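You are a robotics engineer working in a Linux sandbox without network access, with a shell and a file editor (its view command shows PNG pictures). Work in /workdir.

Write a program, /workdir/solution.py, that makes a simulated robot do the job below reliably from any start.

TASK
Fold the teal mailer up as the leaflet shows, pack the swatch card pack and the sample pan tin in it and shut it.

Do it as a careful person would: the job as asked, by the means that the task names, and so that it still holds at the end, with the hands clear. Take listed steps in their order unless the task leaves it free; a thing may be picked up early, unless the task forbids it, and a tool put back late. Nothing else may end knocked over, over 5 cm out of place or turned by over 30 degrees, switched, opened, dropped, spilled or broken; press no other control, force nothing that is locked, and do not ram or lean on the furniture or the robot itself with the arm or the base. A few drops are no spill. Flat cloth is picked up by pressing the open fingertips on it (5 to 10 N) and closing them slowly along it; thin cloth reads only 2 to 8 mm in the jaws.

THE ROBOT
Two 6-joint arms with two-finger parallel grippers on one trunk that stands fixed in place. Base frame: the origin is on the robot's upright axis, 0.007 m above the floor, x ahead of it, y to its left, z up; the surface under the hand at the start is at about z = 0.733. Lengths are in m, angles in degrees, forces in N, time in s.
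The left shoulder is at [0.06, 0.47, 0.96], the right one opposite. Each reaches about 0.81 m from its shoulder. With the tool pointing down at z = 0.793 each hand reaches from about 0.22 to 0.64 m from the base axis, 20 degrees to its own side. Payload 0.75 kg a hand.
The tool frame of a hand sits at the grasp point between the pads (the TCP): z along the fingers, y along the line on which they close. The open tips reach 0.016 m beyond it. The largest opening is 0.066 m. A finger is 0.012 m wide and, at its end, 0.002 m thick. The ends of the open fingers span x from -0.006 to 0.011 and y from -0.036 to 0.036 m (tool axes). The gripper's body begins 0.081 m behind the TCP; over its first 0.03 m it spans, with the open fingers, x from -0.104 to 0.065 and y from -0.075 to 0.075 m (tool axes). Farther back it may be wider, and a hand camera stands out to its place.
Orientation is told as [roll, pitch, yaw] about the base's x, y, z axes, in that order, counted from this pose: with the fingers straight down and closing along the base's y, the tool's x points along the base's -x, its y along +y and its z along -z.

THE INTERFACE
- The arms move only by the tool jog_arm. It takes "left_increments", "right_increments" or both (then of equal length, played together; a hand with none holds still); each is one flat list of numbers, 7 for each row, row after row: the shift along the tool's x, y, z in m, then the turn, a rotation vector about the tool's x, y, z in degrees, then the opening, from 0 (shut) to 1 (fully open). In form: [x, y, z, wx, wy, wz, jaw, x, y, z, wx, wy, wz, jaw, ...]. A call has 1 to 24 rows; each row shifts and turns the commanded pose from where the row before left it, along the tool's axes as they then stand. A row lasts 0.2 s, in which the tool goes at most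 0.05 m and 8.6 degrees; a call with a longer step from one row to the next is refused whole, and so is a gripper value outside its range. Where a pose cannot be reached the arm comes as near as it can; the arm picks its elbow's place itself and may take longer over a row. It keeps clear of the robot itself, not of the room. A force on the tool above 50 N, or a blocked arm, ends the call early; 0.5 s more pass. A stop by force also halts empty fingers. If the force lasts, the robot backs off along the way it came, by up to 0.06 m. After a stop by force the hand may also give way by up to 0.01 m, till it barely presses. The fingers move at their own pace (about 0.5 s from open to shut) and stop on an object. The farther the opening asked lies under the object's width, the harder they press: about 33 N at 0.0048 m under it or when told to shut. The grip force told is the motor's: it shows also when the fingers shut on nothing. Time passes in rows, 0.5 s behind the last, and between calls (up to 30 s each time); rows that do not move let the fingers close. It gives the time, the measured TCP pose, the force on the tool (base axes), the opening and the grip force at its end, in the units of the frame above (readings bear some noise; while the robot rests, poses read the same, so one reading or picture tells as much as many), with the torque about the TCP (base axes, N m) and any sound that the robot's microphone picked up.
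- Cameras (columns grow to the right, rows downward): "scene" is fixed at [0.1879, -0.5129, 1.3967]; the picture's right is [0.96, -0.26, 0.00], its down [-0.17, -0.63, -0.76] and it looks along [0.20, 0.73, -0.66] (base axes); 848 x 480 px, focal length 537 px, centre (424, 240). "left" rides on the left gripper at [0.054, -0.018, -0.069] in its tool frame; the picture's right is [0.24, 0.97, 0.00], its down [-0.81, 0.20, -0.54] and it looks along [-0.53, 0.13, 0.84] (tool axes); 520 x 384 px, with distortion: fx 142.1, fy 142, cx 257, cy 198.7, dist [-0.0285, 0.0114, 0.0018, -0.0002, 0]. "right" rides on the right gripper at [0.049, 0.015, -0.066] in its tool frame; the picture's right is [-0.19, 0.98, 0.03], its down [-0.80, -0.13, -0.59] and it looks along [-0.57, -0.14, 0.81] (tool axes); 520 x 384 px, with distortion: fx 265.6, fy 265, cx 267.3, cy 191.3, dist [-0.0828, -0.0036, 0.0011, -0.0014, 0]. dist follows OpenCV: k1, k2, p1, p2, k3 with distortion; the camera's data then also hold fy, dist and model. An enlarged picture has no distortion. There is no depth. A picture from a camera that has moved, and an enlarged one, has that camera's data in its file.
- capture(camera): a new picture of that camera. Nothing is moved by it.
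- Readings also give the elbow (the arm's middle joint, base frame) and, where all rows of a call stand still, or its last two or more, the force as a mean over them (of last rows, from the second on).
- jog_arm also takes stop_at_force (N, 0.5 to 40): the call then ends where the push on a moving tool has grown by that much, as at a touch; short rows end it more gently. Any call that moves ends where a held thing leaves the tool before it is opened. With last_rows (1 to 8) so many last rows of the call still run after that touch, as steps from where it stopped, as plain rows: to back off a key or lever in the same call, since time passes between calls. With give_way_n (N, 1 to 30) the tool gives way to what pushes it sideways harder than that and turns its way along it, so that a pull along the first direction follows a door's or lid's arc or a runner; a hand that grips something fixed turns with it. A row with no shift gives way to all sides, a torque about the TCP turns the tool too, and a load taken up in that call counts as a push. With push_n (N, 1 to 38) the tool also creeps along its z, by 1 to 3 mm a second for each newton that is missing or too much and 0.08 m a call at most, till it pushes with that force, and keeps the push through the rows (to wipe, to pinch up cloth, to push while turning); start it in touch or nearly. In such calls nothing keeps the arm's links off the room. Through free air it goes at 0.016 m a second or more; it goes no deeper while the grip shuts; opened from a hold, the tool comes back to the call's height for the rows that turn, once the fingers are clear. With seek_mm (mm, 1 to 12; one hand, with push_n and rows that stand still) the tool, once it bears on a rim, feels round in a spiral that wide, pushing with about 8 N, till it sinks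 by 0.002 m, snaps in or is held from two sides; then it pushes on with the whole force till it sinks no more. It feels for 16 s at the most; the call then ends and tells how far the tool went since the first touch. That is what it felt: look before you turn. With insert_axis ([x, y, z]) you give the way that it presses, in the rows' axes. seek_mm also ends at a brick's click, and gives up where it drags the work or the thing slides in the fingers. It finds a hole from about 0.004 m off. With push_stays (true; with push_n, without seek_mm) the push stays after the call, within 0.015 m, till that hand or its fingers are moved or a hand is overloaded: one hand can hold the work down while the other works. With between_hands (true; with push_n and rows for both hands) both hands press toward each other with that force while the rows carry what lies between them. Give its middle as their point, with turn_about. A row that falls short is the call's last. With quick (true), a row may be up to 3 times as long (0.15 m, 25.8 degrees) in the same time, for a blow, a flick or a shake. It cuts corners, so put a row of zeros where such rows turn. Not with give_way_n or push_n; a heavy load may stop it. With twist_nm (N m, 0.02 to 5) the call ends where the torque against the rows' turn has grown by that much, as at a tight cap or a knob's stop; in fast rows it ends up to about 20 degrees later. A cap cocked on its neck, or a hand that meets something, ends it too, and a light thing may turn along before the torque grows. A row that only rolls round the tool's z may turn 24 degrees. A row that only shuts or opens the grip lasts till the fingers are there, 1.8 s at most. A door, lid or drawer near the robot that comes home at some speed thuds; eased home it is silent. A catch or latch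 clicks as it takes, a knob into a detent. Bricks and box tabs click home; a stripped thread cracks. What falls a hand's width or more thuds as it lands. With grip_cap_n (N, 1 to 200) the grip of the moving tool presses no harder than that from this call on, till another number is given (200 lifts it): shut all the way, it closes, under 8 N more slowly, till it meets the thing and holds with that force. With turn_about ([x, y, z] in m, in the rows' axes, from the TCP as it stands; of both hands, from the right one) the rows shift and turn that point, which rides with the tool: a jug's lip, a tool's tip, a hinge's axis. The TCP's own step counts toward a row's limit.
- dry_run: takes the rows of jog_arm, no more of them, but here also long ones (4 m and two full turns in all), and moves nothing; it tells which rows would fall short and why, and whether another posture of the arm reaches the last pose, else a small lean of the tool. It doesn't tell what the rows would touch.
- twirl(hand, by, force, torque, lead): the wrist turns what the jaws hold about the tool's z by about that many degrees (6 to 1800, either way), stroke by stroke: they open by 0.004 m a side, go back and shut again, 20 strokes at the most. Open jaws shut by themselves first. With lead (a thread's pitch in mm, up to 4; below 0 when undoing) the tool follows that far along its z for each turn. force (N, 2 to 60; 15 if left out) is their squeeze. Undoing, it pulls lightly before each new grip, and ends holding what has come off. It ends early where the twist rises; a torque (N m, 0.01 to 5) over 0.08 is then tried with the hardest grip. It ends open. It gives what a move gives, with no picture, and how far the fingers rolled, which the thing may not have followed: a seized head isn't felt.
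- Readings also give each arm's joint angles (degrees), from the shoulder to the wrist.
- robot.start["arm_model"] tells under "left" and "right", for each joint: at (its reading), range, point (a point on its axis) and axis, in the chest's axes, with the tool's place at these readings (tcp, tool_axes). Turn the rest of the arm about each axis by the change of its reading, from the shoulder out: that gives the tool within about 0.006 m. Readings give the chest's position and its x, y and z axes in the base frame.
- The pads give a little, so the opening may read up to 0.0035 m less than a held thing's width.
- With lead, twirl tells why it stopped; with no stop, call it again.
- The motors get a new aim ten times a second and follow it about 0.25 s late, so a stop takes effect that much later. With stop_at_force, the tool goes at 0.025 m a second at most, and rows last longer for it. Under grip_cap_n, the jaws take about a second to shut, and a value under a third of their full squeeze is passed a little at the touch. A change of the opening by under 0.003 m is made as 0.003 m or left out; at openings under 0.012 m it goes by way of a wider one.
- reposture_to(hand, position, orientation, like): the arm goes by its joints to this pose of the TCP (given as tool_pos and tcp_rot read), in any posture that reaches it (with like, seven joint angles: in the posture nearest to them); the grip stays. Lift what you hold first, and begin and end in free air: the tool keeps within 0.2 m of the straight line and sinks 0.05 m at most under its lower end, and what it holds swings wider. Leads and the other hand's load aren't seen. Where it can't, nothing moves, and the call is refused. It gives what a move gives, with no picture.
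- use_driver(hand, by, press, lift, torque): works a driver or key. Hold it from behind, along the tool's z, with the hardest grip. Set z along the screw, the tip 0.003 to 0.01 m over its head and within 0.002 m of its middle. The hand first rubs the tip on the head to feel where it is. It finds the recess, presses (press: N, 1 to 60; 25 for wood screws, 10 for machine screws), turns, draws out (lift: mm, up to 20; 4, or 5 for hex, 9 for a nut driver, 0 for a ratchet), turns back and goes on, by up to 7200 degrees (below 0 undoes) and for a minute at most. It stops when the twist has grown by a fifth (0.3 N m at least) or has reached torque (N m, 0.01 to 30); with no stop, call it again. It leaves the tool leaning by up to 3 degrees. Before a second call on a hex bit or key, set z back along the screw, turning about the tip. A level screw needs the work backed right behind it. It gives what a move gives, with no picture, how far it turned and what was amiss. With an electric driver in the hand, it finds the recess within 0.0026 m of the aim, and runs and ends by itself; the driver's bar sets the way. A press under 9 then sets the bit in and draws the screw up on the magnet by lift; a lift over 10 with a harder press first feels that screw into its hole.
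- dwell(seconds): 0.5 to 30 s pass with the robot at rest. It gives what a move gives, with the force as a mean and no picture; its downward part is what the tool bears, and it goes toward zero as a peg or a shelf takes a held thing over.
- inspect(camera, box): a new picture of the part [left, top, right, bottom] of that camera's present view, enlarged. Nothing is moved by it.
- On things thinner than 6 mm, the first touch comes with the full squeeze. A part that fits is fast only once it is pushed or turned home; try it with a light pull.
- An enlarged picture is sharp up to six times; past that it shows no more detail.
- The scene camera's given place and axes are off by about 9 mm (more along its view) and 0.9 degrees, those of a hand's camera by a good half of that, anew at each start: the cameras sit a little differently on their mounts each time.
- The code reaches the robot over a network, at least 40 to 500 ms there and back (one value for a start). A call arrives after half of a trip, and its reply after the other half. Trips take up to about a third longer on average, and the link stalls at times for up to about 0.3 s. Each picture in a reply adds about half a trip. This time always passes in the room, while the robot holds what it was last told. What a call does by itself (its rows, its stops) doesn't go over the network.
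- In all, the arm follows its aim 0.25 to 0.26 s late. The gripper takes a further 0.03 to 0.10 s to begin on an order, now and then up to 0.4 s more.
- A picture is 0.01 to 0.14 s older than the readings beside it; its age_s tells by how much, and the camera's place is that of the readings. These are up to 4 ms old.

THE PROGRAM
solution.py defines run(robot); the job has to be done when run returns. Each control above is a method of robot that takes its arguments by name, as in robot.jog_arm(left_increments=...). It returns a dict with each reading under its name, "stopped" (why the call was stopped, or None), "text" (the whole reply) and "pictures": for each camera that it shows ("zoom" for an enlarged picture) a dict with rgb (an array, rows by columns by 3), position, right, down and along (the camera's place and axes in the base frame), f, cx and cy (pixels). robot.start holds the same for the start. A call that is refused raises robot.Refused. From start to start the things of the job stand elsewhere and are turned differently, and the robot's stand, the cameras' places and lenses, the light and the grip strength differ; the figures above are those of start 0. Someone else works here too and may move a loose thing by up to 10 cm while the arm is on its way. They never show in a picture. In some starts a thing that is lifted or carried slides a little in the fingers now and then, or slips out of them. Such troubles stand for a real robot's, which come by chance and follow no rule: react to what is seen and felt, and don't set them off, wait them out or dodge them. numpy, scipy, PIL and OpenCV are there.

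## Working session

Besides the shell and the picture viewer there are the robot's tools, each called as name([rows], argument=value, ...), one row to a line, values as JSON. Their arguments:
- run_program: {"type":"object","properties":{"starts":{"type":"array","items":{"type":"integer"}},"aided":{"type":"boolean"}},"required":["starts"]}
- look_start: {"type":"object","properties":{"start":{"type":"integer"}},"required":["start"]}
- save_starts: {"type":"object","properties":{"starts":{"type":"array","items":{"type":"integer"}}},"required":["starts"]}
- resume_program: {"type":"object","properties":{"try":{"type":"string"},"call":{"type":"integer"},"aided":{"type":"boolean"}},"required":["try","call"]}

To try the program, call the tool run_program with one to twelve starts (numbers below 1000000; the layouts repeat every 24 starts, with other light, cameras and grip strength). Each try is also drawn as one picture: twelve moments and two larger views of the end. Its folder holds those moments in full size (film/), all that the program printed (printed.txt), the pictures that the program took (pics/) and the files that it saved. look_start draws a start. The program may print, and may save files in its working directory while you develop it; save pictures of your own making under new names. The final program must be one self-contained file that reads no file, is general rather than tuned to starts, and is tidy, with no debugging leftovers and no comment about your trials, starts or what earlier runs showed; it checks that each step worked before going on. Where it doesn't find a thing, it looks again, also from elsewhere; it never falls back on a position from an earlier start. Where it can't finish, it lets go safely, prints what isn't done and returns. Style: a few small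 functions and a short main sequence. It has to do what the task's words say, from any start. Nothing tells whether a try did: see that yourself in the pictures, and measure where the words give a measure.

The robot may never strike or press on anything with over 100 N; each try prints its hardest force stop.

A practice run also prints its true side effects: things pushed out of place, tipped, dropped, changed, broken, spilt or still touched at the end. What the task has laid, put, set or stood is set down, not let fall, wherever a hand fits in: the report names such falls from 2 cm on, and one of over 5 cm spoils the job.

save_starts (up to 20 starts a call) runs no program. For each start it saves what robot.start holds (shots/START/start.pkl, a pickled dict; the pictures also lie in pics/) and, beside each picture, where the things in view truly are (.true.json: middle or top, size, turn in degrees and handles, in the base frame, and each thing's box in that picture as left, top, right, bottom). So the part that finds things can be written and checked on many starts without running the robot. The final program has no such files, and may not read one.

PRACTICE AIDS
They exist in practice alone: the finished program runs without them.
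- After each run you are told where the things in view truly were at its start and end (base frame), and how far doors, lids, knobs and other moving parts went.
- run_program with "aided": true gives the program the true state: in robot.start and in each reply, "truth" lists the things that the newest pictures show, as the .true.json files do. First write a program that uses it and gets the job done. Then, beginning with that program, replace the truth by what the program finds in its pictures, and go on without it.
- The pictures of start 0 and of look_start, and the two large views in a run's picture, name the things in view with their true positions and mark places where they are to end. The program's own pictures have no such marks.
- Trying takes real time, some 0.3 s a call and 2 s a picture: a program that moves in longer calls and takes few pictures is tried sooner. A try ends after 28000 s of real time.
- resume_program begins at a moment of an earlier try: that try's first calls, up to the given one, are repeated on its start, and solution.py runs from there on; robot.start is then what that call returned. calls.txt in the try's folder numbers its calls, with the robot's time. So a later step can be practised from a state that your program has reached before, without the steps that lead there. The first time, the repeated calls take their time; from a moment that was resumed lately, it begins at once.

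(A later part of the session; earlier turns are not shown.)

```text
truly, parts that move: teal mailer left front ear turns from 90 (shut) to 0 (open) degrees: -0 at the start, -0 to -0 on the way, 0 at the end; teal mailer left inner wall turns from 90 (shut) to 0 (open) degrees: -0 at the start, -0 to -0 on the way, 0 at the end; teal mailer left wall top turns from 90 (shut) to 0 (open) degrees: -0 at the start, -0 to -0 on the way, 0 at the end; teal mailer left outer wall turns from 90 (shut) to 0 (open) degrees: -0 at the start, -0 to -0 on the way, -0 at the end; teal mailer front wall turns from 90 (shut) to 0 (open) degrees: 0 at the start, 0 to 0 on the way, 0 at the end; teal mailer left back ear turns from 90 (shut) to 0 (open) degrees: 0 at the start, 0 to 0.1 on the way, 0.1 at the end; teal mailer right inner wall turns from 90 (shut) to 0 (open) degrees: -0 at the start, -0 to -0 on the way, 0 at the end; teal mailer right wall top turns from 90 (shut) to 0 (open) degrees: -0 at the start, -0 to -0 on the way, -0 at the end

start 11: the program ran to its end; ended at 500 s after 271 calls; force stops 0; side effects: post box left back ear is still touched; post box right side is still touched; picture: runs/064_start11/film.png
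truly, at the start (base frame, m): teal mailer middle [0.347, 0.007, 0.736], turned -50.0 degrees; swatch card pack middle [0.304, -0.307, 0.743], turned 139.0 degrees; teal mailer inside top [0.35, 0.01, 0.738], turned -50.0 degrees; sample pan tin middle [0.467, 0.321, 0.743], turned 150.0 degrees; teal mailer right front ear middle [0.353, -0.122, 0.736], turned to -0.0 degrees (shut 90.0, open 0.0); teal mailer front wall middle [0.286, -0.045, 0.736], turned to 0.0 degrees (shut 90.0, open 0.0); teal mailer right outer wall middle [0.42, -0.079, 0.736], turned to -0.0 degrees (shut 90.0, open 0.0); teal mailer right wall top middle [0.441, -0.103, 0.736], turned to -0.0 degrees (shut 90.0, open 0.0); teal mailer right inner wall middle [0.461, -0.127, 0.736], turned to -0.0 degrees (shut 90.0, open 0.0); teal mailer right back ear middle [0.474, -0.02, 0.736], turned to 0.0 degrees (shut 90.0, open 0.0); teal mailer left front ear middle [0.22, 0.034, 0.736], turned to -0.0 degrees (shut 90.0, open 0.0); teal mailer left outer wall middle [0.274, 0.093, 0.736], turned to -0.0 degrees (shut 90.0, open 0.0); teal mailer left wall top middle [0.253, 0.118, 0.736], turned to -0.0 degrees (shut 90.0, open 0.0); teal mailer left inner wall middle [0.233, 0.142, 0.736], turned to -0.0 degrees (shut 90.0, open 0.0); teal mailer back wall middle [0.409, 0.059, 0.736], turned to -0.0 degrees (shut 90.0, open 0.0); teal mailer left back ear middle [0.341, 0.136, 0.736], turned to 0.0 degrees (shut 90.0, open 0.0)
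truly, at the end (base frame, m): teal mailer middle [0.358, -0.013, 0.737], turned -92.0 degrees; swatch card pack middle [0.304, -0.307, 0.743], turned 139.0 degrees; teal mailer inside top [0.362, -0.013, 0.739], turned -92.0 degrees; sample pan tin middle [0.467, 0.321, 0.743], turned 150.0 degrees; teal mailer right wall top middle [0.352, -0.158, 0.736], turned to 0.3 degrees (shut 90.0, open 0.0); teal mailer right outer wall middle [0.353, -0.126, 0.736], turned to 0.5 degrees (shut 90.0, open 0.0); teal mailer left back ear middle [0.441, 0.079, 0.754], turned to 45.0 degrees (shut 90.0, open 0.0); teal mailer right inner wall middle [0.351, -0.189, 0.737], turned to 0.1 degrees (shut 90.0, open 0.0); teal mailer right back ear middle [0.433, -0.119, 0.736], turned to 0.7 degrees (shut 90.0, open 0.0); teal mailer right front ear middle [0.275, -0.112, 0.737], turned to 0.7 degrees (shut 90.0, open 0.0); teal mailer left outer wall middle [0.363, 0.099, 0.738], turned to 0.1 degrees (shut 90.0, open 0.0); teal mailer back wall middle [0.439, -0.017, 0.737], turned to -0.1 degrees (shut 90.0, open 0.0); teal mailer left lid wing middle [0.522, 0.073, 0.738], turned to 0.1 degrees (shut 90.0, open 0.0); teal mailer left wall top middle [0.364, 0.131, 0.739], turned to -0.0 degrees (shut 90.0, open 0.0); teal mailer left inner wall middle [0.366, 0.163, 0.739], turned to -0.0 degrees (shut 90.0, open 0.0); teal mailer lid middle [0.518, -0.02, 0.737], turned to 0.0 degrees (shut 90.0, open 0.0)
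truly, parts that move: teal mailer right front ear turns from 90 (shut) to 0 (open) degrees: -0 at the start, -0 to 0.7 on the way, 0.7 at the end; teal mailer front wall turns from 90 (shut) to 0 (open) degrees: 0 at the start, 0 to 0.2 on the way, 0.2 at the end; teal mailer right outer wall turns from 90 (shut) to 0 (open) degrees: -0 at the start, -0 to 0.5 on the way, 0.5 at the end; teal mailer right wall top turns from 90 (shut) to 0 (open) degrees: -0 at the start, -0 to 0.3 on the way, 0.3 at the end; teal mailer right inner wall turns from 90 (shut) to 0 (open) degrees: -0 at the start, -0 to 0.1 on the way, 0.1 at the end; teal mailer right back ear turns from 90 (shut) to 0 (open) degrees: 0 at the start, 0 to 0.7 on the way, 0.7 at the end; teal mailer left front ear turns from 90 (shut) to 0 (open) degrees: -0 at the start, -0 to 0.1 on the way, 0.1 at the end; teal mailer left outer wall turns from 90 (shut) to 0 (open) degrees: -0 at the start, -0 to 0.2 on the way, 0.1 at the end
```

```bash
cd /workdir && ls src dev && wc -l src/*
```

```text
dev:
a1.py
a2.py
a3.py
a4.py
audit.py
cal1.py
cal2.py
coll.py
d56.py
devtools.py
env.py
geom0.py
last_run.py
lib0.py
looks.py
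low.py
low2.py
mont.py
ortho.py
poses.json
rect.py
region.py
run054.py
smoke.py
startviews.pkl
startviews.py
sub.py
t1.py
t2.py
t3.py
t4.py
t5.py
t6.py
t7.py
t_map.py
t_plan.py
t_search.py
tail.py
vis.py
vis1.py

src:
a_geom.py
b_model.py
c_vision.py
d_robot.py
e_moves.py
f_walls.py
g_sides.py
h_lid.py
i_items.py
k_place.py
l_holds.py
m_main.py
  114 src/a_geom.py
  134 src/b_model.py
  264 src/c_vision.py
  271 src/d_robot.py
  135 src/e_moves.py
   55 src/f_walls.py
  118 src/g_sides.py
   72 src/h_lid.py
  113 src/i_items.py
  118 src/k_place.py
   47 src/l_holds.py
   45 src/m_main.py
 1486 total
```

```bash
cd /workdir && cat src/a_geom.py src/b_model.py
```

```text
import re
from collections import namedtuple
from contextlib import contextmanager
from itertools import product, takewhile

import cv2
import numpy as np
from scipy.optimize import least_squares
from scipy.spatial.transform import Rotation

# ---------------------------------------------------------------- geometry (mm and degrees throughout)

X, Y, Z = np.eye(3)
DOWN = np.diag([-1.0, 1.0, -1.0])
inv, norm = np.linalg.inv, np.linalg.norm


def unit(v):
    return np.asarray(v, float) / max(norm(v), 1e-12)


def cos(deg):
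    return np.cos(np.radians(deg))


def sin(deg):
    return np.sin(np.radians(deg))


def atan2(y, x):
    return np.degrees(np.arctan2(y, x))


def wrap(deg, period=360):
    return (deg + period / 2) % period - period / 2


def rot(vector):
    """Rotation matrix of a rotation vector."""
    return cv2.Rodrigues(np.radians(np.asarray(vector, float)))[0]


def rotvec(R):
    return np.degrees(Rotation.from_matrix(R).as_rotvec())


def pose(p=(0, 0, 0), R=None):
    T = np.eye(4)
    T[:3, 3] = p
    if R is not None:
        T[:3, :3] = R
    return T


def nudge(six):
    """Pose of a shift and a rotation vector."""
    return pose(six[:3], rot(six[3:6]))


def laid(x, y, yaw, z):
    """Pose of a thing that lies on the table."""
    return pose([x, y, z], rot(yaw * Z))


def place_of(T):
    return np.array([*T[:2, 3], atan2(T[1, 0], T[0, 0])])


def carry(T, points):
    return np.asarray(points, float) @ T[:3, :3].T + T[:3, 3]


def blend(A, B, s):
    return pose(A[:3, 3] + s * (B[:3, 3] - A[:3, 3]), A[:3, :3] @ rot(s * rotvec(A[:3, :3].T @ B[:3, :3])))


# ---------------------------------------------------------------- the arms' kinematics

UPPER_ARM, FOREARM, WRIST_TO_TCP = np.array([59.55, 0, 300]), 300.0, 199.7
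FLANGE = np.array([[0, 0, 1.0], [0, 1, 0], [-1, 0, 0]])


def shoulder(side):
    """side is +1 for the right arm and -1 for the left one."""
    return np.array([60.0, -470.0 * side, 960.0])


def forward(side, q):
    R = rot(side * q[0] * Z) @ rot(q[1] * Y)
    elbow = shoulder(side) + R @ UPPER_ARM
    R = R @ rot((q[2] - 90) * Y)
    wrist = elbow + R[:, 0] * FOREARM
    R = R @ rot(side * q[3] * X) @ rot(q[4] * Y) @ rot(side * q[5] * X)
    return pose(wrist + R[:, 0] * WRIST_TO_TCP, R @ FLANGE)


def inverse(side, T):
    d = T[:3, 3] - T[:3, 2] * WRIST_TO_TCP - shoulder(side)
    upper = norm(UPPER_ARM)
    span = min(norm(d), upper + FOREARM - 1e-3)
    at_shoulder, at_wrist = (np.degrees(np.arccos((a * a + span * span - b * b) / (2 * a * span)))
                             for a, b in ((upper, FOREARM), (FOREARM, upper)))
    heading, rise = atan2(d[1], d[0]), atan2(d[2], norm(d[:2]))
    lean, dip = 90 - rise - at_shoulder - atan2(UPPER_ARM[0], UPPER_ARM[2]), at_wrist - rise
    R = (rot(heading * Z) @ rot(dip * Y)).T @ T[:3, :3] @ FLANGE.T
    return np.array([side * heading, lean, dip + 90 - lean, side * atan2(R[1, 0], -R[2, 0]),
                     atan2(norm(R[1:, 0]), R[0, 0]), side * atan2(R[0, 1], R[0, 2])])


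def read_pose(reply, name):
    R = Rotation.from_euler("xyz", reply[name + "_tcp_rot"], degrees=True).as_matrix()
    return pose(1000 * np.array(reply[name + "_tool_pos"]), R @ DOWN)


# ---------------------------------------------------------------- the mailer: x to its right, y to its lid, z up

CARD = 3.0


def build_panels():
    """name -> (parent, a point of the crease, the way out from it, outline), all on the flat blank."""
    def both(half):
        return half + [(-x, y) for x, y in half[::-1]]

    ear = [(80, 54.8), (124, 54.8), (127, 58), (127, 92), (102, 106.5), (80, 107.8)]
    wing = [(72, 113), (80, 114), (90, 118.5), (100, 127), (110, 138.5), (120.5, 153.5), (120.5, 185.5), (72, 202.7)]
    tuck = [(67.3, 209.3), (67.3, 242), (65.8, 249.7), (61.4, 256.1), (55, 260.5), (47.3, 262)]
    panels = {
        "base": (None, (0, 0), (0, 0), both([(83.3, -51.5), (83.3, 51.5)])),
        "front": ("base", (0, -51.5), (0, -1), both([(4, -99), (9, -103), (11, -109.3), (80, -109.3), (80, -51.5)])),
        "back": ("base", (0, 51.5), (0, 1), both([(80, 51.5), (80, 109.4)])),
        "lid": ("back", (0, 109.4), (0, 1), both([(72, 109.4), (72, 209.3)])),
        "tuck": ("lid", (0, 209.3), (0, 1), both(tuck)),
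    }
    for s in (1, -1):
        for name, parent, x, outline in (
                ("front ear", "front", 80, [(x, -y) for x, y in ear[::-1]]),
                ("back ear", "back", 80, ear),
                ("wing", "lid", 72, wing),
                ("outer", "base", 83.3, [(83.3, -52.8), (141.3, -52.8), (141.3, 52.8), (83.3, 52.8)]),
                ("top", ("outer", s), 141.3, [(141.3, -48.7), (148.1, -48.5), (148.1, 48.5), (141.3, 48.7)]),
                ("inner", ("top", s), 148.1, [(148.1, -48.5), (203, -45.7), (203, 45.7), (148.1, 48.5)])):
            panels[name, s] = (parent, (s * x, 0), (s, 0), [(s * u, v) for u, v in outline[::s]])
    return {name: (parent, np.array([*at, CARD / 2]), np.array([*out, 0.0]), np.array(outline, float))
            for name, (parent, at, out, outline) in panels.items()}


PANELS = build_panels()


def panel_poses(angles):
    """Where each panel of the flat blank is carried to in the mailer's frame, for these crease angles."""
    poses = {}
    for name, (parent, at, out, _) in PANELS.items():
        R = rot(angles.get(name, 0) * np.array([out[1], -out[0], 0]))
        poses[name] = poses[parent] @ pose(at - R @ at, R) if parent else np.eye(4)
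    return poses


def inside(outline, points):
    x, y = points[..., :1], points[..., 1:2]
    (x0, y0), (x1, y1) = outline.T, np.roll(outline, -1, 0).T
    return (((y0 > y) != (y1 > y)) & (x < x0 + (y - y0) * (x1 - x0) / (y1 - y0 + 1e-12))).sum(-1) % 2 == 1


def on_blank(points):
    return np.any([inside(outline, points) for *_, outline in PANELS.values()], 0)


def rim_samples(outline, pitch):
    """Points along an anticlockwise outline, with their outward normals."""
    points, normals = [], []
    for a, b in zip(outline, np.roll(outline, -1, 0)):
        count = int(norm(b - a) / pitch)
        for k in range(count):
            points.append([*(a + (b - a) * (k + 0.5) / count), 0])
            normals.append(unit([b[1] - a[1], a[0] - b[0], 0]))
    return np.array(points), np.array(normals)


def blank_rim():
    points, normals = map(np.vstack, zip(*(rim_samples(outline, 5) for *_, outline in PANELS.values())))
    free = ~on_blank(points + 6 * normals) & ~((abs(points[:, 0]) > 200) & (abs(points[:, 1]) < 14))
    return points[free] + CARD * Z, normals[free]


RIM, RIM_NORMALS = blank_rim()


def draw_blank():
    """The flat blank in cells of a quarter mm: 0 beside it, else the number of the panel."""
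    cells = np.zeros((2200, 2200), np.uint8)
    for k, (*_, outline) in enumerate(PANELS.values()):
        cv2.fillPoly(cells, [np.int32(4 * outline[:, ::-1] + 1100.5)], k + 1)
    return cells


BLANK = draw_blank()


def panel_at(points):
    i, j = np.clip(4 * points.T[:2] + 1100.5, 0, 2199).astype(int)
    return BLANK[i, j].T


EDGE_PANELS, EDGE_POINTS, EDGE_NORMALS = map(np.array, zip(*(
    (k, point + z * Z, normal) for z in (0, CARD) for k, (*_, outline) in enumerate(PANELS.values())
    for point, normal in zip(*rim_samples(outline, 5)))))


def fold(poses, panels, points):
    """Carries points of the flat blank along with their panels."""
    return np.einsum("nij,nj->ni", poses[panels, :3, :3], points) + poses[panels, :3, 3]


def stack(frame, angles):
    return frame @ np.array(list(panel_poses(angles).values()))


def cloud(frame, angles, inset=0):
    """Points along the edges of all panels."""
    return fold(stack(frame, angles), EDGE_PANELS[::5], (EDGE_POINTS - inset * EDGE_NORMALS)[::5])


def cast(poses, rays):
    """How far along rays from the origin the mailer is first met, and whether it is teal there."""
    depth, teal = np.full(len(rays), np.inf), np.zeros(len(rays), bool)
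    for k, back in enumerate(inv(poses)):
        eye, way = back[:3, 3], rays @ back[:3, :3].T
        enter, leave = np.sort((np.array([[0], [CARD]]) - eye[2]) / (way[:, 2] + 1e-9), 0)
        t = np.array([enter, np.clip(1.01, enter, leave), leave])
        met = panel_at(eye + t[..., None] * way)
        t = np.where((met == k + 1) & (t > 0), t, np.inf).min(0)
        teal, depth = np.where(t < depth, met[0] > 0, teal), np.minimum(t, depth)
    return depth, teal


def visible_edges(poses):
    """Where teal is seen to end from the origin: the panels, the points on the flat blank, and the ways along and out."""
    at = fold(poses, EDGE_PANELS, EDGE_POINTS)
    along = fold(poses, EDGE_PANELS, EDGE_POINTS + np.cross(Z, EDGE_NORMALS)) - at
    out = np.cross(at, along)
    out /= norm(out, axis=1, keepdims=True)
    depth, teal = (v.reshape(4, -1) for v in cast(poses, np.vstack([at + d * out for d in (-2, -0.3, 0.3, 2)])))
    seen = (depth[1:3].min(0) > 0.985) & (teal[0] == teal[1]) & (teal[1] != teal[2]) & (teal[2] == teal[3])
    return EDGE_PANELS[seen], EDGE_POINTS[seen], along[seen], np.where(teal[:1].T, out, -out)[seen]
```

```bash
cd /workdir && cat src/d_robot.py src/e_moves.py
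```

```text
# ---------------------------------------------------------------- moving the arms

OPEN = 66.0
SAG = 3.3 * Z  # of an arm that was told to stay where it is
ERROR_SPREAD = np.array([1.5, 1, 1, 3, 2, 3, 2, 2, 2, 0.4, 0.4, 0.4, 5, 5, 5, 1, 1, 1])


def lead(q, way):
    """How far the soft joints must be commanded beyond q against their weight and friction."""
    fore = FOREARM * sin(q[1] + q[2]) + 70 * sin(q[1] + q[2] + q[4])
    reach = fore + UPPER_ARM[0] * cos(q[1]) + UPPER_ARM[2] * sin(q[1])
    friction = np.array([0.15, 0.57 + 0.00124 * reach, 0.47, 0.14, 0.23, 0.14])
    return friction * way - [0, 0.0027 * reach - 0.62, 0.0008 * fore, 0, 0.2, 0]


class Trouble(Exception):
    """A step can't be done."""


class Arm:
    """One arm: what it was told, where it should be, and how its readings differ from the truth."""

    def __init__(self, name, side, start):
        self.name, self.side = name, side
        self.error = np.zeros(18)  # joint offsets, the foot's pose, the camera's pose
        self.way = np.zeros(6)  # which way each joint last turned
        self.jaw = 1000 * start[name + "_gripper_width"]
        self.read(start)
        self.aim = self.reading
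        self.lens = View(start["pictures"][name])
        self.mount = inv(self.reading) @ self.lens.told
        self.command = pose(self.reading[:3, 3] + SAG, DOWN)

    def read(self, reply):
        self.reading = read_pose(reply, self.name)
        self.force = np.array(reply.get(self.name + "_mean force", reply[self.name + "_force"]))
        self.width = 1000 * reply[self.name + "_gripper_width"]

    def foot(self, error):
        return pose(shoulder(self.side)) @ nudge(error[6:12]) @ pose(-shoulder(self.side))

    def true_pose(self, reading, error):
        return self.foot(error) @ forward(self.side, inverse(self.side, reading) + error[:6])

    def camera_pose(self, view, error):
        return self.true_pose(view.reading, error) @ inv(view.reading) @ view.told @ nudge(error[12:])

    def now(self):
        return self.true_pose(self.reading, self.error)

    def joints(self, T):
        return inverse(self.side, inv(self.foot(self.error)) @ T) - self.error[:6]

    def row(self, T, jaw):
        """The row that takes the tool to the true pose T, leading each joint by its friction."""
        q = self.joints(T)
        self.way = np.clip(self.way + (q - self.joints(self.aim)) / 0.1, -1, 1)
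        command = forward(self.side, q + lead(q, self.way))
        step = inv(self.command) @ command
        self.command, self.aim, self.jaw = command, T, jaw
        return [float(v) for v in (*step[:3, 3] / 1000, *rotvec(step[:3, :3]), np.clip(jaw / OPEN, 0, 1))]

    def restart(self):
        self.command, self.aim, self.way = pose(SAG) @ self.reading, self.now(), np.zeros(6)

    def trim(self, gain):
        """Takes up a part of what the hand, in free air, is off its aim."""
        now = self.now()
        turn = rot(gain * rotvec(now[:3, :3] @ self.aim[:3, :3].T))
        self.command = pose((self.command + gain * (now - self.aim))[:3, 3], turn @ self.command[:3, :3])


class Rig:
    """Both arms and the cameras."""

    def __init__(self, robot):
        self.robot = robot
        self.arms = {1: Arm("right", 1, robot.start), -1: Arm("left", -1, robot.start)}
        self.scene_error = np.zeros(6)

    def play(self, paths, **options):
        """Runs side -> [(pose, jaw), ...], one entry a row."""
        count, first = max(map(len, paths.values())), 0
        while first < count:
            rows = {self.arms[s].name + "_increments":
                    [v for k in range(first, min(count, first + 24)) for v in self.arms[s].row(*path[min(k, len(path) - 1)])]
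                    for s, path in paths.items()}
            self.reply = self.robot.jog_arm(**rows, **options)
            for arm in self.arms.values():
                arm.read(self.reply)
            stop = self.reply["stopped"] or "out of reach" in self.reply["text"] and "a pose was out of reach"
            if stop:
                paths = {s: paths.get(s, [(arm.aim, arm.jaw)]) for s, arm in self.arms.items()}
                for arm in self.arms.values():
                    arm.restart()
                if "left the tool" not in stop:
                    raise Trouble(stop)
            first += int(re.search(r"row (\d+)", stop)[1]) if stop else 24

    def move(self, goals, jaws=None, step=18.0, turn=5.0, **options):
        """Takes hands through side -> pose or list of poses, in step with each other."""
        jaws = jaws or {}
        goals = {**{s: self.arms[s].aim for s in jaws}, **goals}
        routes = {s: [self.arms[s].aim, *np.reshape(g, (-1, 4, 4))] for s, g in goals.items()}
        paths = {s: [] for s in routes}
        for k in range(1, max(map(len, routes.values()))):
            legs = {s: (r[min(k - 1, len(r) - 1)], r[min(k, len(r) - 1)]) for s, r in routes.items()}
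            count = 1 + int(max(max(norm((B - A)[:3, 3]) / step, norm(rotvec(A[:3, :3].T @ B[:3, :3])) / turn)
                                for A, B in legs.values()))
            for s, (A, B) in legs.items():
                paths[s] += [(blend(A, B, (i + 1) / count), jaws.get(s, self.arms[s].jaw)) for i in range(count)]
        return self.play(paths, **options)

    def travel(self, side, goal, jaw, via=None):
        """Takes a hand through free air by its joints, so that it can turn far without meeting their ends.

        It does most of its rolling at the pose via."""
        arm = self.arms[side]
        stops = [arm.joints(arm.aim), arm.joints(goal)]
        if via is not None:
            middle = arm.joints(via)
            stops[1:1] = [np.r_[middle[:5], np.clip(q[5] + (q[3] - middle[3]) * cos((q[4] + middle[4]) / 2), -165, 165)] for q in stops]
        steps = np.vstack([np.linspace(a, b, 2 + int(abs(b - a).max() / 4))[1:] for a, b in zip(stops, stops[1:])])
        self.move({side: [arm.true_pose(forward(side, q), arm.error) for q in steps] + [goal] * 2}, {side: jaw}, step=25, turn=6.5)
        arm.trim(0.6)

    def settle(self, side, goal, within=1.3):
        """Goes to a pose in free air, and comes at it anew while the soft joints fall short of it."""
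        arm = self.arms[side]
        self.move({side: [goal] * 2})
        for gain in (0.8, 0.6, 0.5, 0.4):
            if norm((arm.now() - goal)[:3, 3]) < within:
                break
            arm.trim(gain)
            short = arm.true_pose(forward(side, arm.joints(goal) - np.copysign(0.25, arm.way)), arm.error)
            self.move({side: [short, short, blend(short, goal, 0.5), goal, goal]})

    def touch(self, side, goal, depth=0.0):
        """Lowers the hand to goal and up to 12 mm on, till it sinks no more; leaves it aimed depth mm under that touch."""
        arm = self.arms[side]
        self.move({side: goal}, step=4)
        for _ in range(6):
            before = arm.now()[2, 3]
            self.move({side: pose(-2 * Z) @ arm.aim})
            if before - arm.now()[2, 3] < 0.4 and (arm.now() - arm.aim)[2, 3] > 3 and arm.force[2] > 6:
                break
        touched = arm.now()
        self.move({side: pose((touched[2, 3] - depth - arm.aim[2, 3]) * Z) @ arm.aim})
        return touched

    def withdraw(self, side):
        """Opens a hand and takes it up and away."""
        arm = self.arms[side]
        self.move({side: [arm.now()] * 3}, {side: min(arm.width + 25, OPEN)}, grip_cap_n=200)
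        self.move({side: pose(20 * Z) @ arm.aim @ pose(-60 * Z)}, step=10)
        self.travel(side, parked(side), OPEN)

    def look(self, side, points=None):
        """A picture from a hand's camera, enlarged to these points if any are given."""
        arm = self.arms[side]
        if points is None:
            view = arm.lens = View(self.robot.capture(camera=arm.name)["pictures"][arm.name])
        else:
            uv, seen = arm.lens.pixels(carry(inv(arm.now() @ arm.mount @ nudge(arm.error[12:])), points))
            box = [int(v) for v in (*np.maximum(uv[seen].min(0) - 12, 0), *np.minimum(uv[seen].max(0) + 12, arm.lens.size))]
            view = View(self.robot.inspect(camera=arm.name, box=box)["pictures"]["zoom"])
        view.side, view.reading = side, arm.reading
        view.pose = arm.camera_pose(view, arm.error)
        return view

    def look_from_scene(self):
        view = View(self.robot.capture(camera="scene")["pictures"]["scene"])
        view.side, view.pose = 0, view.told @ nudge(self.scene_error)
        return view

    def overview(self, table, sides, offset):
        """Pictures of the whole table from the scene camera and from raised hands, offset mm farther apart."""
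        for s in sides:
            self.travel(s, parked(s), OPEN)
        views = [self.look_from_scene()]
        for pitch in (-20, 2, 25):
            self.move({s: [pose([330, -s * (230 + offset), table + 300], rot(pitch * Y) @ DOWN)] * 3 for s in sides}, step=25)
            views += [self.look(s) for s in sides]
        self.move({s: parked(s) for s in sides}, step=25)
        return views

    def calibrate(self, sightings, blank):
        """Fits the errors of arms and cameras to [(view, pose of the blank in it, covariance)]; gives the blank's pose."""
        floor = np.diag([0.4, 0.4, 0.4, 0.1, 0.1, 0.1]) ** 2
        weights = [np.linalg.cholesky(inv(cov + floor * abs(view.side))).T for view, _, cov in sightings]
        spread = np.r_[100, 100, 15, 20, 9, 9, 15, 0.9, 0.9, 0.9, ERROR_SPREAD, ERROR_SPREAD]

        def unpack(v):
            return blank @ nudge([*v[:3], 0, 0, v[3]]), v[4:10], {1: v[10:28], -1: v[28:]}

        def misfit(v):
            placed, scene_error, errors = unpack(v)
            parts = [v / spread]
            for (view, seen, _), weight in zip(sightings, weights):
                s = view.side
                camera = self.arms[s].camera_pose(view, errors[s]) if s else view.told @ nudge(scene_error)
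                off = seen @ inv(placed) @ camera
                parts.append(weight @ np.r_[off[:3, 3], rotvec(off[:3, :3])])
            return np.concatenate(parts)

        first = np.r_[np.zeros(4), self.scene_error, self.arms[1].error, self.arms[-1].error]
        result = least_squares(misfit, first, x_scale=spread, loss="soft_l1", f_scale=3, max_nfev=15)
        placed, self.scene_error, errors = unpack(result.x)
        for s, arm in self.arms.items():
            q = arm.joints(arm.aim)
            arm.error = errors[s]
            arm.aim = arm.true_pose(forward(s, q), arm.error)
        return placed


def tool(z, y):
    """Orientation with the fingers along z, closing along y as nearly as may be."""
    x = unit(np.cross(y, z))
    return np.c_[x, np.cross(unit(z), x), unit(z)]


HAND = np.array([[(-20, -56, -36), (18, 56, -18)], [(-27, -59, -74), (27, 59, -36)], [(-20, -75, -105), (20, 75, -74)],
                 [(20, -30, -100), (63, 30, -73)], [(-116, -25, -139), (20, 25, -90)], [(-35, -35, -220), (35, 35, -135)]])  # boxes
HAND_POINTS = np.array([point for low, high in HAND for point in product(*np.linspace(low, high, 3).T)])


def slack(side, T):
    """How far (mm or degrees) an open hand at this pose is from the ends of the joints, the arm's foot and the platform."""
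    q, points = inverse(side, T), carry(T, HAND_POINTS)
    return min(67 - q[1], q[2] - 22, 170 - max(abs(q[2:])), q[4] - 10, 122 - q[4],
               norm((points - shoulder(side))[:, :2], axis=1).min() - 95, (points[:, ::2] - [177, 837]).max(1).min())


def parked(side):
    return pose([300, -400 * side, 1010], DOWN)


def in_reach(side, T):
    """The pose, drawn toward the hand's parking place as far as its arm needs."""
    way = (parked(side) - T)[:3, 3] * [1, 1, 0]
    return max((pose(u * way) @ T for u in np.arange(0, 0.8, 0.03)), key=lambda T: min(slack(side, T), 2))


def survey(rig):
    """Finds the flat blank and calibrates both arms and the cameras on it."""
    def sight(view, doubt):
        fit = fit_blank(view, blank, doubt)
        return [(view, *fit)] if fit else []

    views = [View(picture) for picture in rig.robot.start["pictures"].values()]
    for offset in (0, 80, None):
        blank = search_mailer(views, {}, product(range(260, 570, 40), range(-320, 330, 40), range(0, 360, 15)), 742)
        sightings = []
        for s in (1, -1):
            rig.travel(-s, parked(-s), OPEN)
            middle = carry(blank, [0, 40, 0])
            spot = np.array([np.clip(middle[0], 340, 420), -s * max(-s * middle[1], -30), middle[2]])
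            for dx, dy, height, roll, pitch, yaw in ((0, 60, 190, 0, 0, 0), (30, 40, 120, 40, 0, 0), (0, 0, 100, 15, -25, 40),
                                                     (-30, 0, 90, 35, 0, 90), (40, 80, 110, -10, 15, 130), (50, 20, 100, 10, 20, 50)):
                R = rot(s * roll * X) @ rot(pitch * Y) @ rot(s * yaw * Z) @ DOWN
                rig.travel(s, in_reach(s, pose(spot + [dx, -s * dy, 0] - height * R[:, 2], R)), OPEN)
                sightings += sight(rig.look(s), 10)
            rig.travel(s, parked(s), OPEN)
            blank = rig.calibrate(sightings, blank)
        if all(sum(view.side == s for view, *_ in sightings) > 3 for s in (1, -1)):
            return rig.calibrate(sightings + sight(rig.look_from_scene(), 3), blank)
        if offset is None:
            raise Trouble("the flat mailer wasn't found")
        views = rig.overview(742, (1, -1), offset)


# ---------------------------------------------------------------- hand poses at the mailer

MIRROR = np.diag([-1.0, 1, 1, 1])


def lean(tilt, azimuth=0, roll=0):
    """A right hand that leans from upright toward an azimuth of the mailer; at roll 0 it closes along its lean."""
    return rot(azimuth * Z) @ rot(tilt * Y) @ rot(roll * Z) @ tool(-Z, -X)


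def tip(point, R, finger=0.0):
    """Tool pose that puts the fingertip which lies at this y of the tool on a point."""
    return pose(point, R) @ pose([-2.6, -finger, -16])


def sweep(first, last, step=8):
    return np.linspace(first, last, 2 + int(abs(last - first) / step))


ASIDE = tip([240, -10, 110], lean(10))


class Job:
    """The robot and what is known of the mailer. Poses are given for the right hand and mirrored for the left."""

    def __init__(self, rig, frame):
        self.rig, self.frame = rig, frame
        self.angles = {name: 0.0 for name in PANELS}
        self.play = {"lid": 4}  # by how many degrees each crease may shift unbidden
        self.items = []
        self.way_out = []  # of the hand that holds it

    def world(self, s, poses):
        poses = np.reshape(poses, (-1, 4, 4))
        return self.frame @ (poses if s > 0 else MIRROR @ poses @ np.diag([1, -1, 1, 1]))

    def local(self, s, T):
        T = inv(self.frame) @ T
        return T if s > 0 else MIRROR @ T @ np.diag([1, -1, 1, 1])

    def go(self, s, poses, jaw=None, **options):
        return self.rig.move({s: self.world(s, poses)}, None if jaw is None else {s: jaw}, **options)

    def follow(self, s, keys, step):
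        """Goes through (pose, jaw) pairs, opening or closing the jaws along the way."""
        arm = self.rig.arms[s]
        route, path = [(arm.aim, arm.jaw)] + [(self.world(s, T)[0], jaw) for T, jaw in keys], []
        for (A, a), (B, b) in zip(route, route[1:]):
            count = 1 + int(max(norm((B - A)[:3, 3]), abs(b - a), 1.5 * norm(rotvec(A[:3, :3].T @ B[:3, :3]))) / step)
            path += [(blend(A, B, u), a + u * (b - a)) for u in np.arange(1, count + 1) / count]
        self.rig.play({s: path})

    def travel(self, s, T, jaw):
        """Goes to a pose in free air, round by the hand's own side."""
        step = inv(self.hand(s)) @ T
        if norm(step[:3, 3]) < 60 and norm(rotvec(step[:3, :3])) < 20:
            return self.go(s, T, jaw)
        self.rig.travel(s, self.world(s, T)[0], jaw, self.world(s, ASIDE)[0])

    def settle(self, s, T):
        self.rig.settle(s, self.world(s, T)[0])

    def hand(self, s):
        return self.local(s, self.rig.arms[s].now())

    def shift(self, s, *offsets, **options):
        """Moves the hand through offsets from where it is aimed."""
        here = self.local(s, self.rig.arms[s].aim)
        return self.go(s, [pose(offset) @ here for offset in offsets], **options)

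    def grip(self, s, jaw, **options):
        self.rig.move({s: [self.rig.arms[s].aim] * 3}, {s: jaw}, **options)
        return self.rig.arms[s].width

    def press(self, s, T, depth, jaw=0, above=50):
        """Comes down on a pose and presses depth mm beyond the touch. Gives how far above the pose it touched."""
        self.travel(s, pose(above * Z) @ T, jaw)
        self.settle(s, pose(7 * Z) @ T)
        return (self.local(s, self.rig.touch(s, self.world(s, T)[0], depth)) - T)[2, 3]

    def locate(self, view, changed=()):
        """Takes the mailer's place and angles from a picture, and tells whether they fit it."""
        frame, angles, share = fit_mailer(view, self.frame, self.angles, {**self.play, **dict.fromkeys(changed, 20)})
        if share > 0.72:
            self.frame, self.angles = frame, angles
        return share > 0.72

    def look_round(self, sides=(1, -1), offset=0):
        """Seeks the mailer and the things to pack all over the table. Gives the pictures."""
        table, shifts = self.frame[2, 3], range(-120, 121, 30)
        views = self.rig.overview(table, sides, offset)
        self.frame = search_mailer(views, self.angles, place_of(self.frame) + list(product(shifts, shifts, range(-45, 46, 15))), table)
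        self.items = find_items(views, table)
        return views

    def look(self, s, changes=()):
        """Looks at the mailer from above a hand's side; changes are the angles expected of creases that were worked on."""
        arm = self.rig.arms[s]
        self.angles.update(changes)
        self.play = {**dict.fromkeys(changes, 4), **self.play}
        upmost = arm.mount[:3, :3] @ [0, -arm.lens.lens["cy"] / arm.lens.lens["f"], 1]
        for attempt, (eye, tilt) in enumerate((([190, -25, 280], 43), ([130, -35, 310], 30), ([240, -35, 260], 48))):
            if attempt:
                self.look_round([s], 40 * attempt)
            self.travel(s, pose(eye, lean(tilt) @ rot(max(18 - atan2(upmost[0], upmost[2]), 0) * Y)) @ pose([-52, 0, 68]), OPEN)
            if self.locate(self.rig.look(s, cloud(self.frame, self.angles)), changes):
                return
        raise Trouble("the mailer isn't seen as it should be")

    def wait(self, seconds):
        self.rig.robot.dwell(seconds=seconds)


def insist(step, job, *arguments):
    """Does a step, and again while it tells that it hasn't worked."""
    if not any(step(job, *arguments) for _ in range(3)):
        raise Trouble("the step '%s' didn't work" % step.__name__.replace("_", " "))


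def lift_edge(job, s, crease, length, angle=45):
    """Presses a fingertip against the cut edge of a flat side flap and carries the edge up round its crease."""
    def at(turn, radius, dz=0.0):
        return tip(np.array([*crease, CARD / 2 + dz]) + radius * (cos(turn) * X + sin(turn) * Z), lean(15), -OPEN / 2)

    for attempt in range(5):
        floor = job.press(s, at(0, length + 3 + attempt % 3), 2, OPEN)
        job.go(s, at(0, length - 9, floor - 2), step=2)
        job.go(s, at(0, length - 9, floor + 3), step=0.3)
        job.go(s, [at(turn, length - 8) for turn in sweep(10, angle)], step=3)
        if floor < -7 or norm((job.hand(s) - at(0, 0))[[0, 2], 3]) > length - 3:
            job.wait(10)
            return job.go(s, at(angle - 10, length + 15), step=4)
    raise Trouble("a flap won't come up off the table")
```

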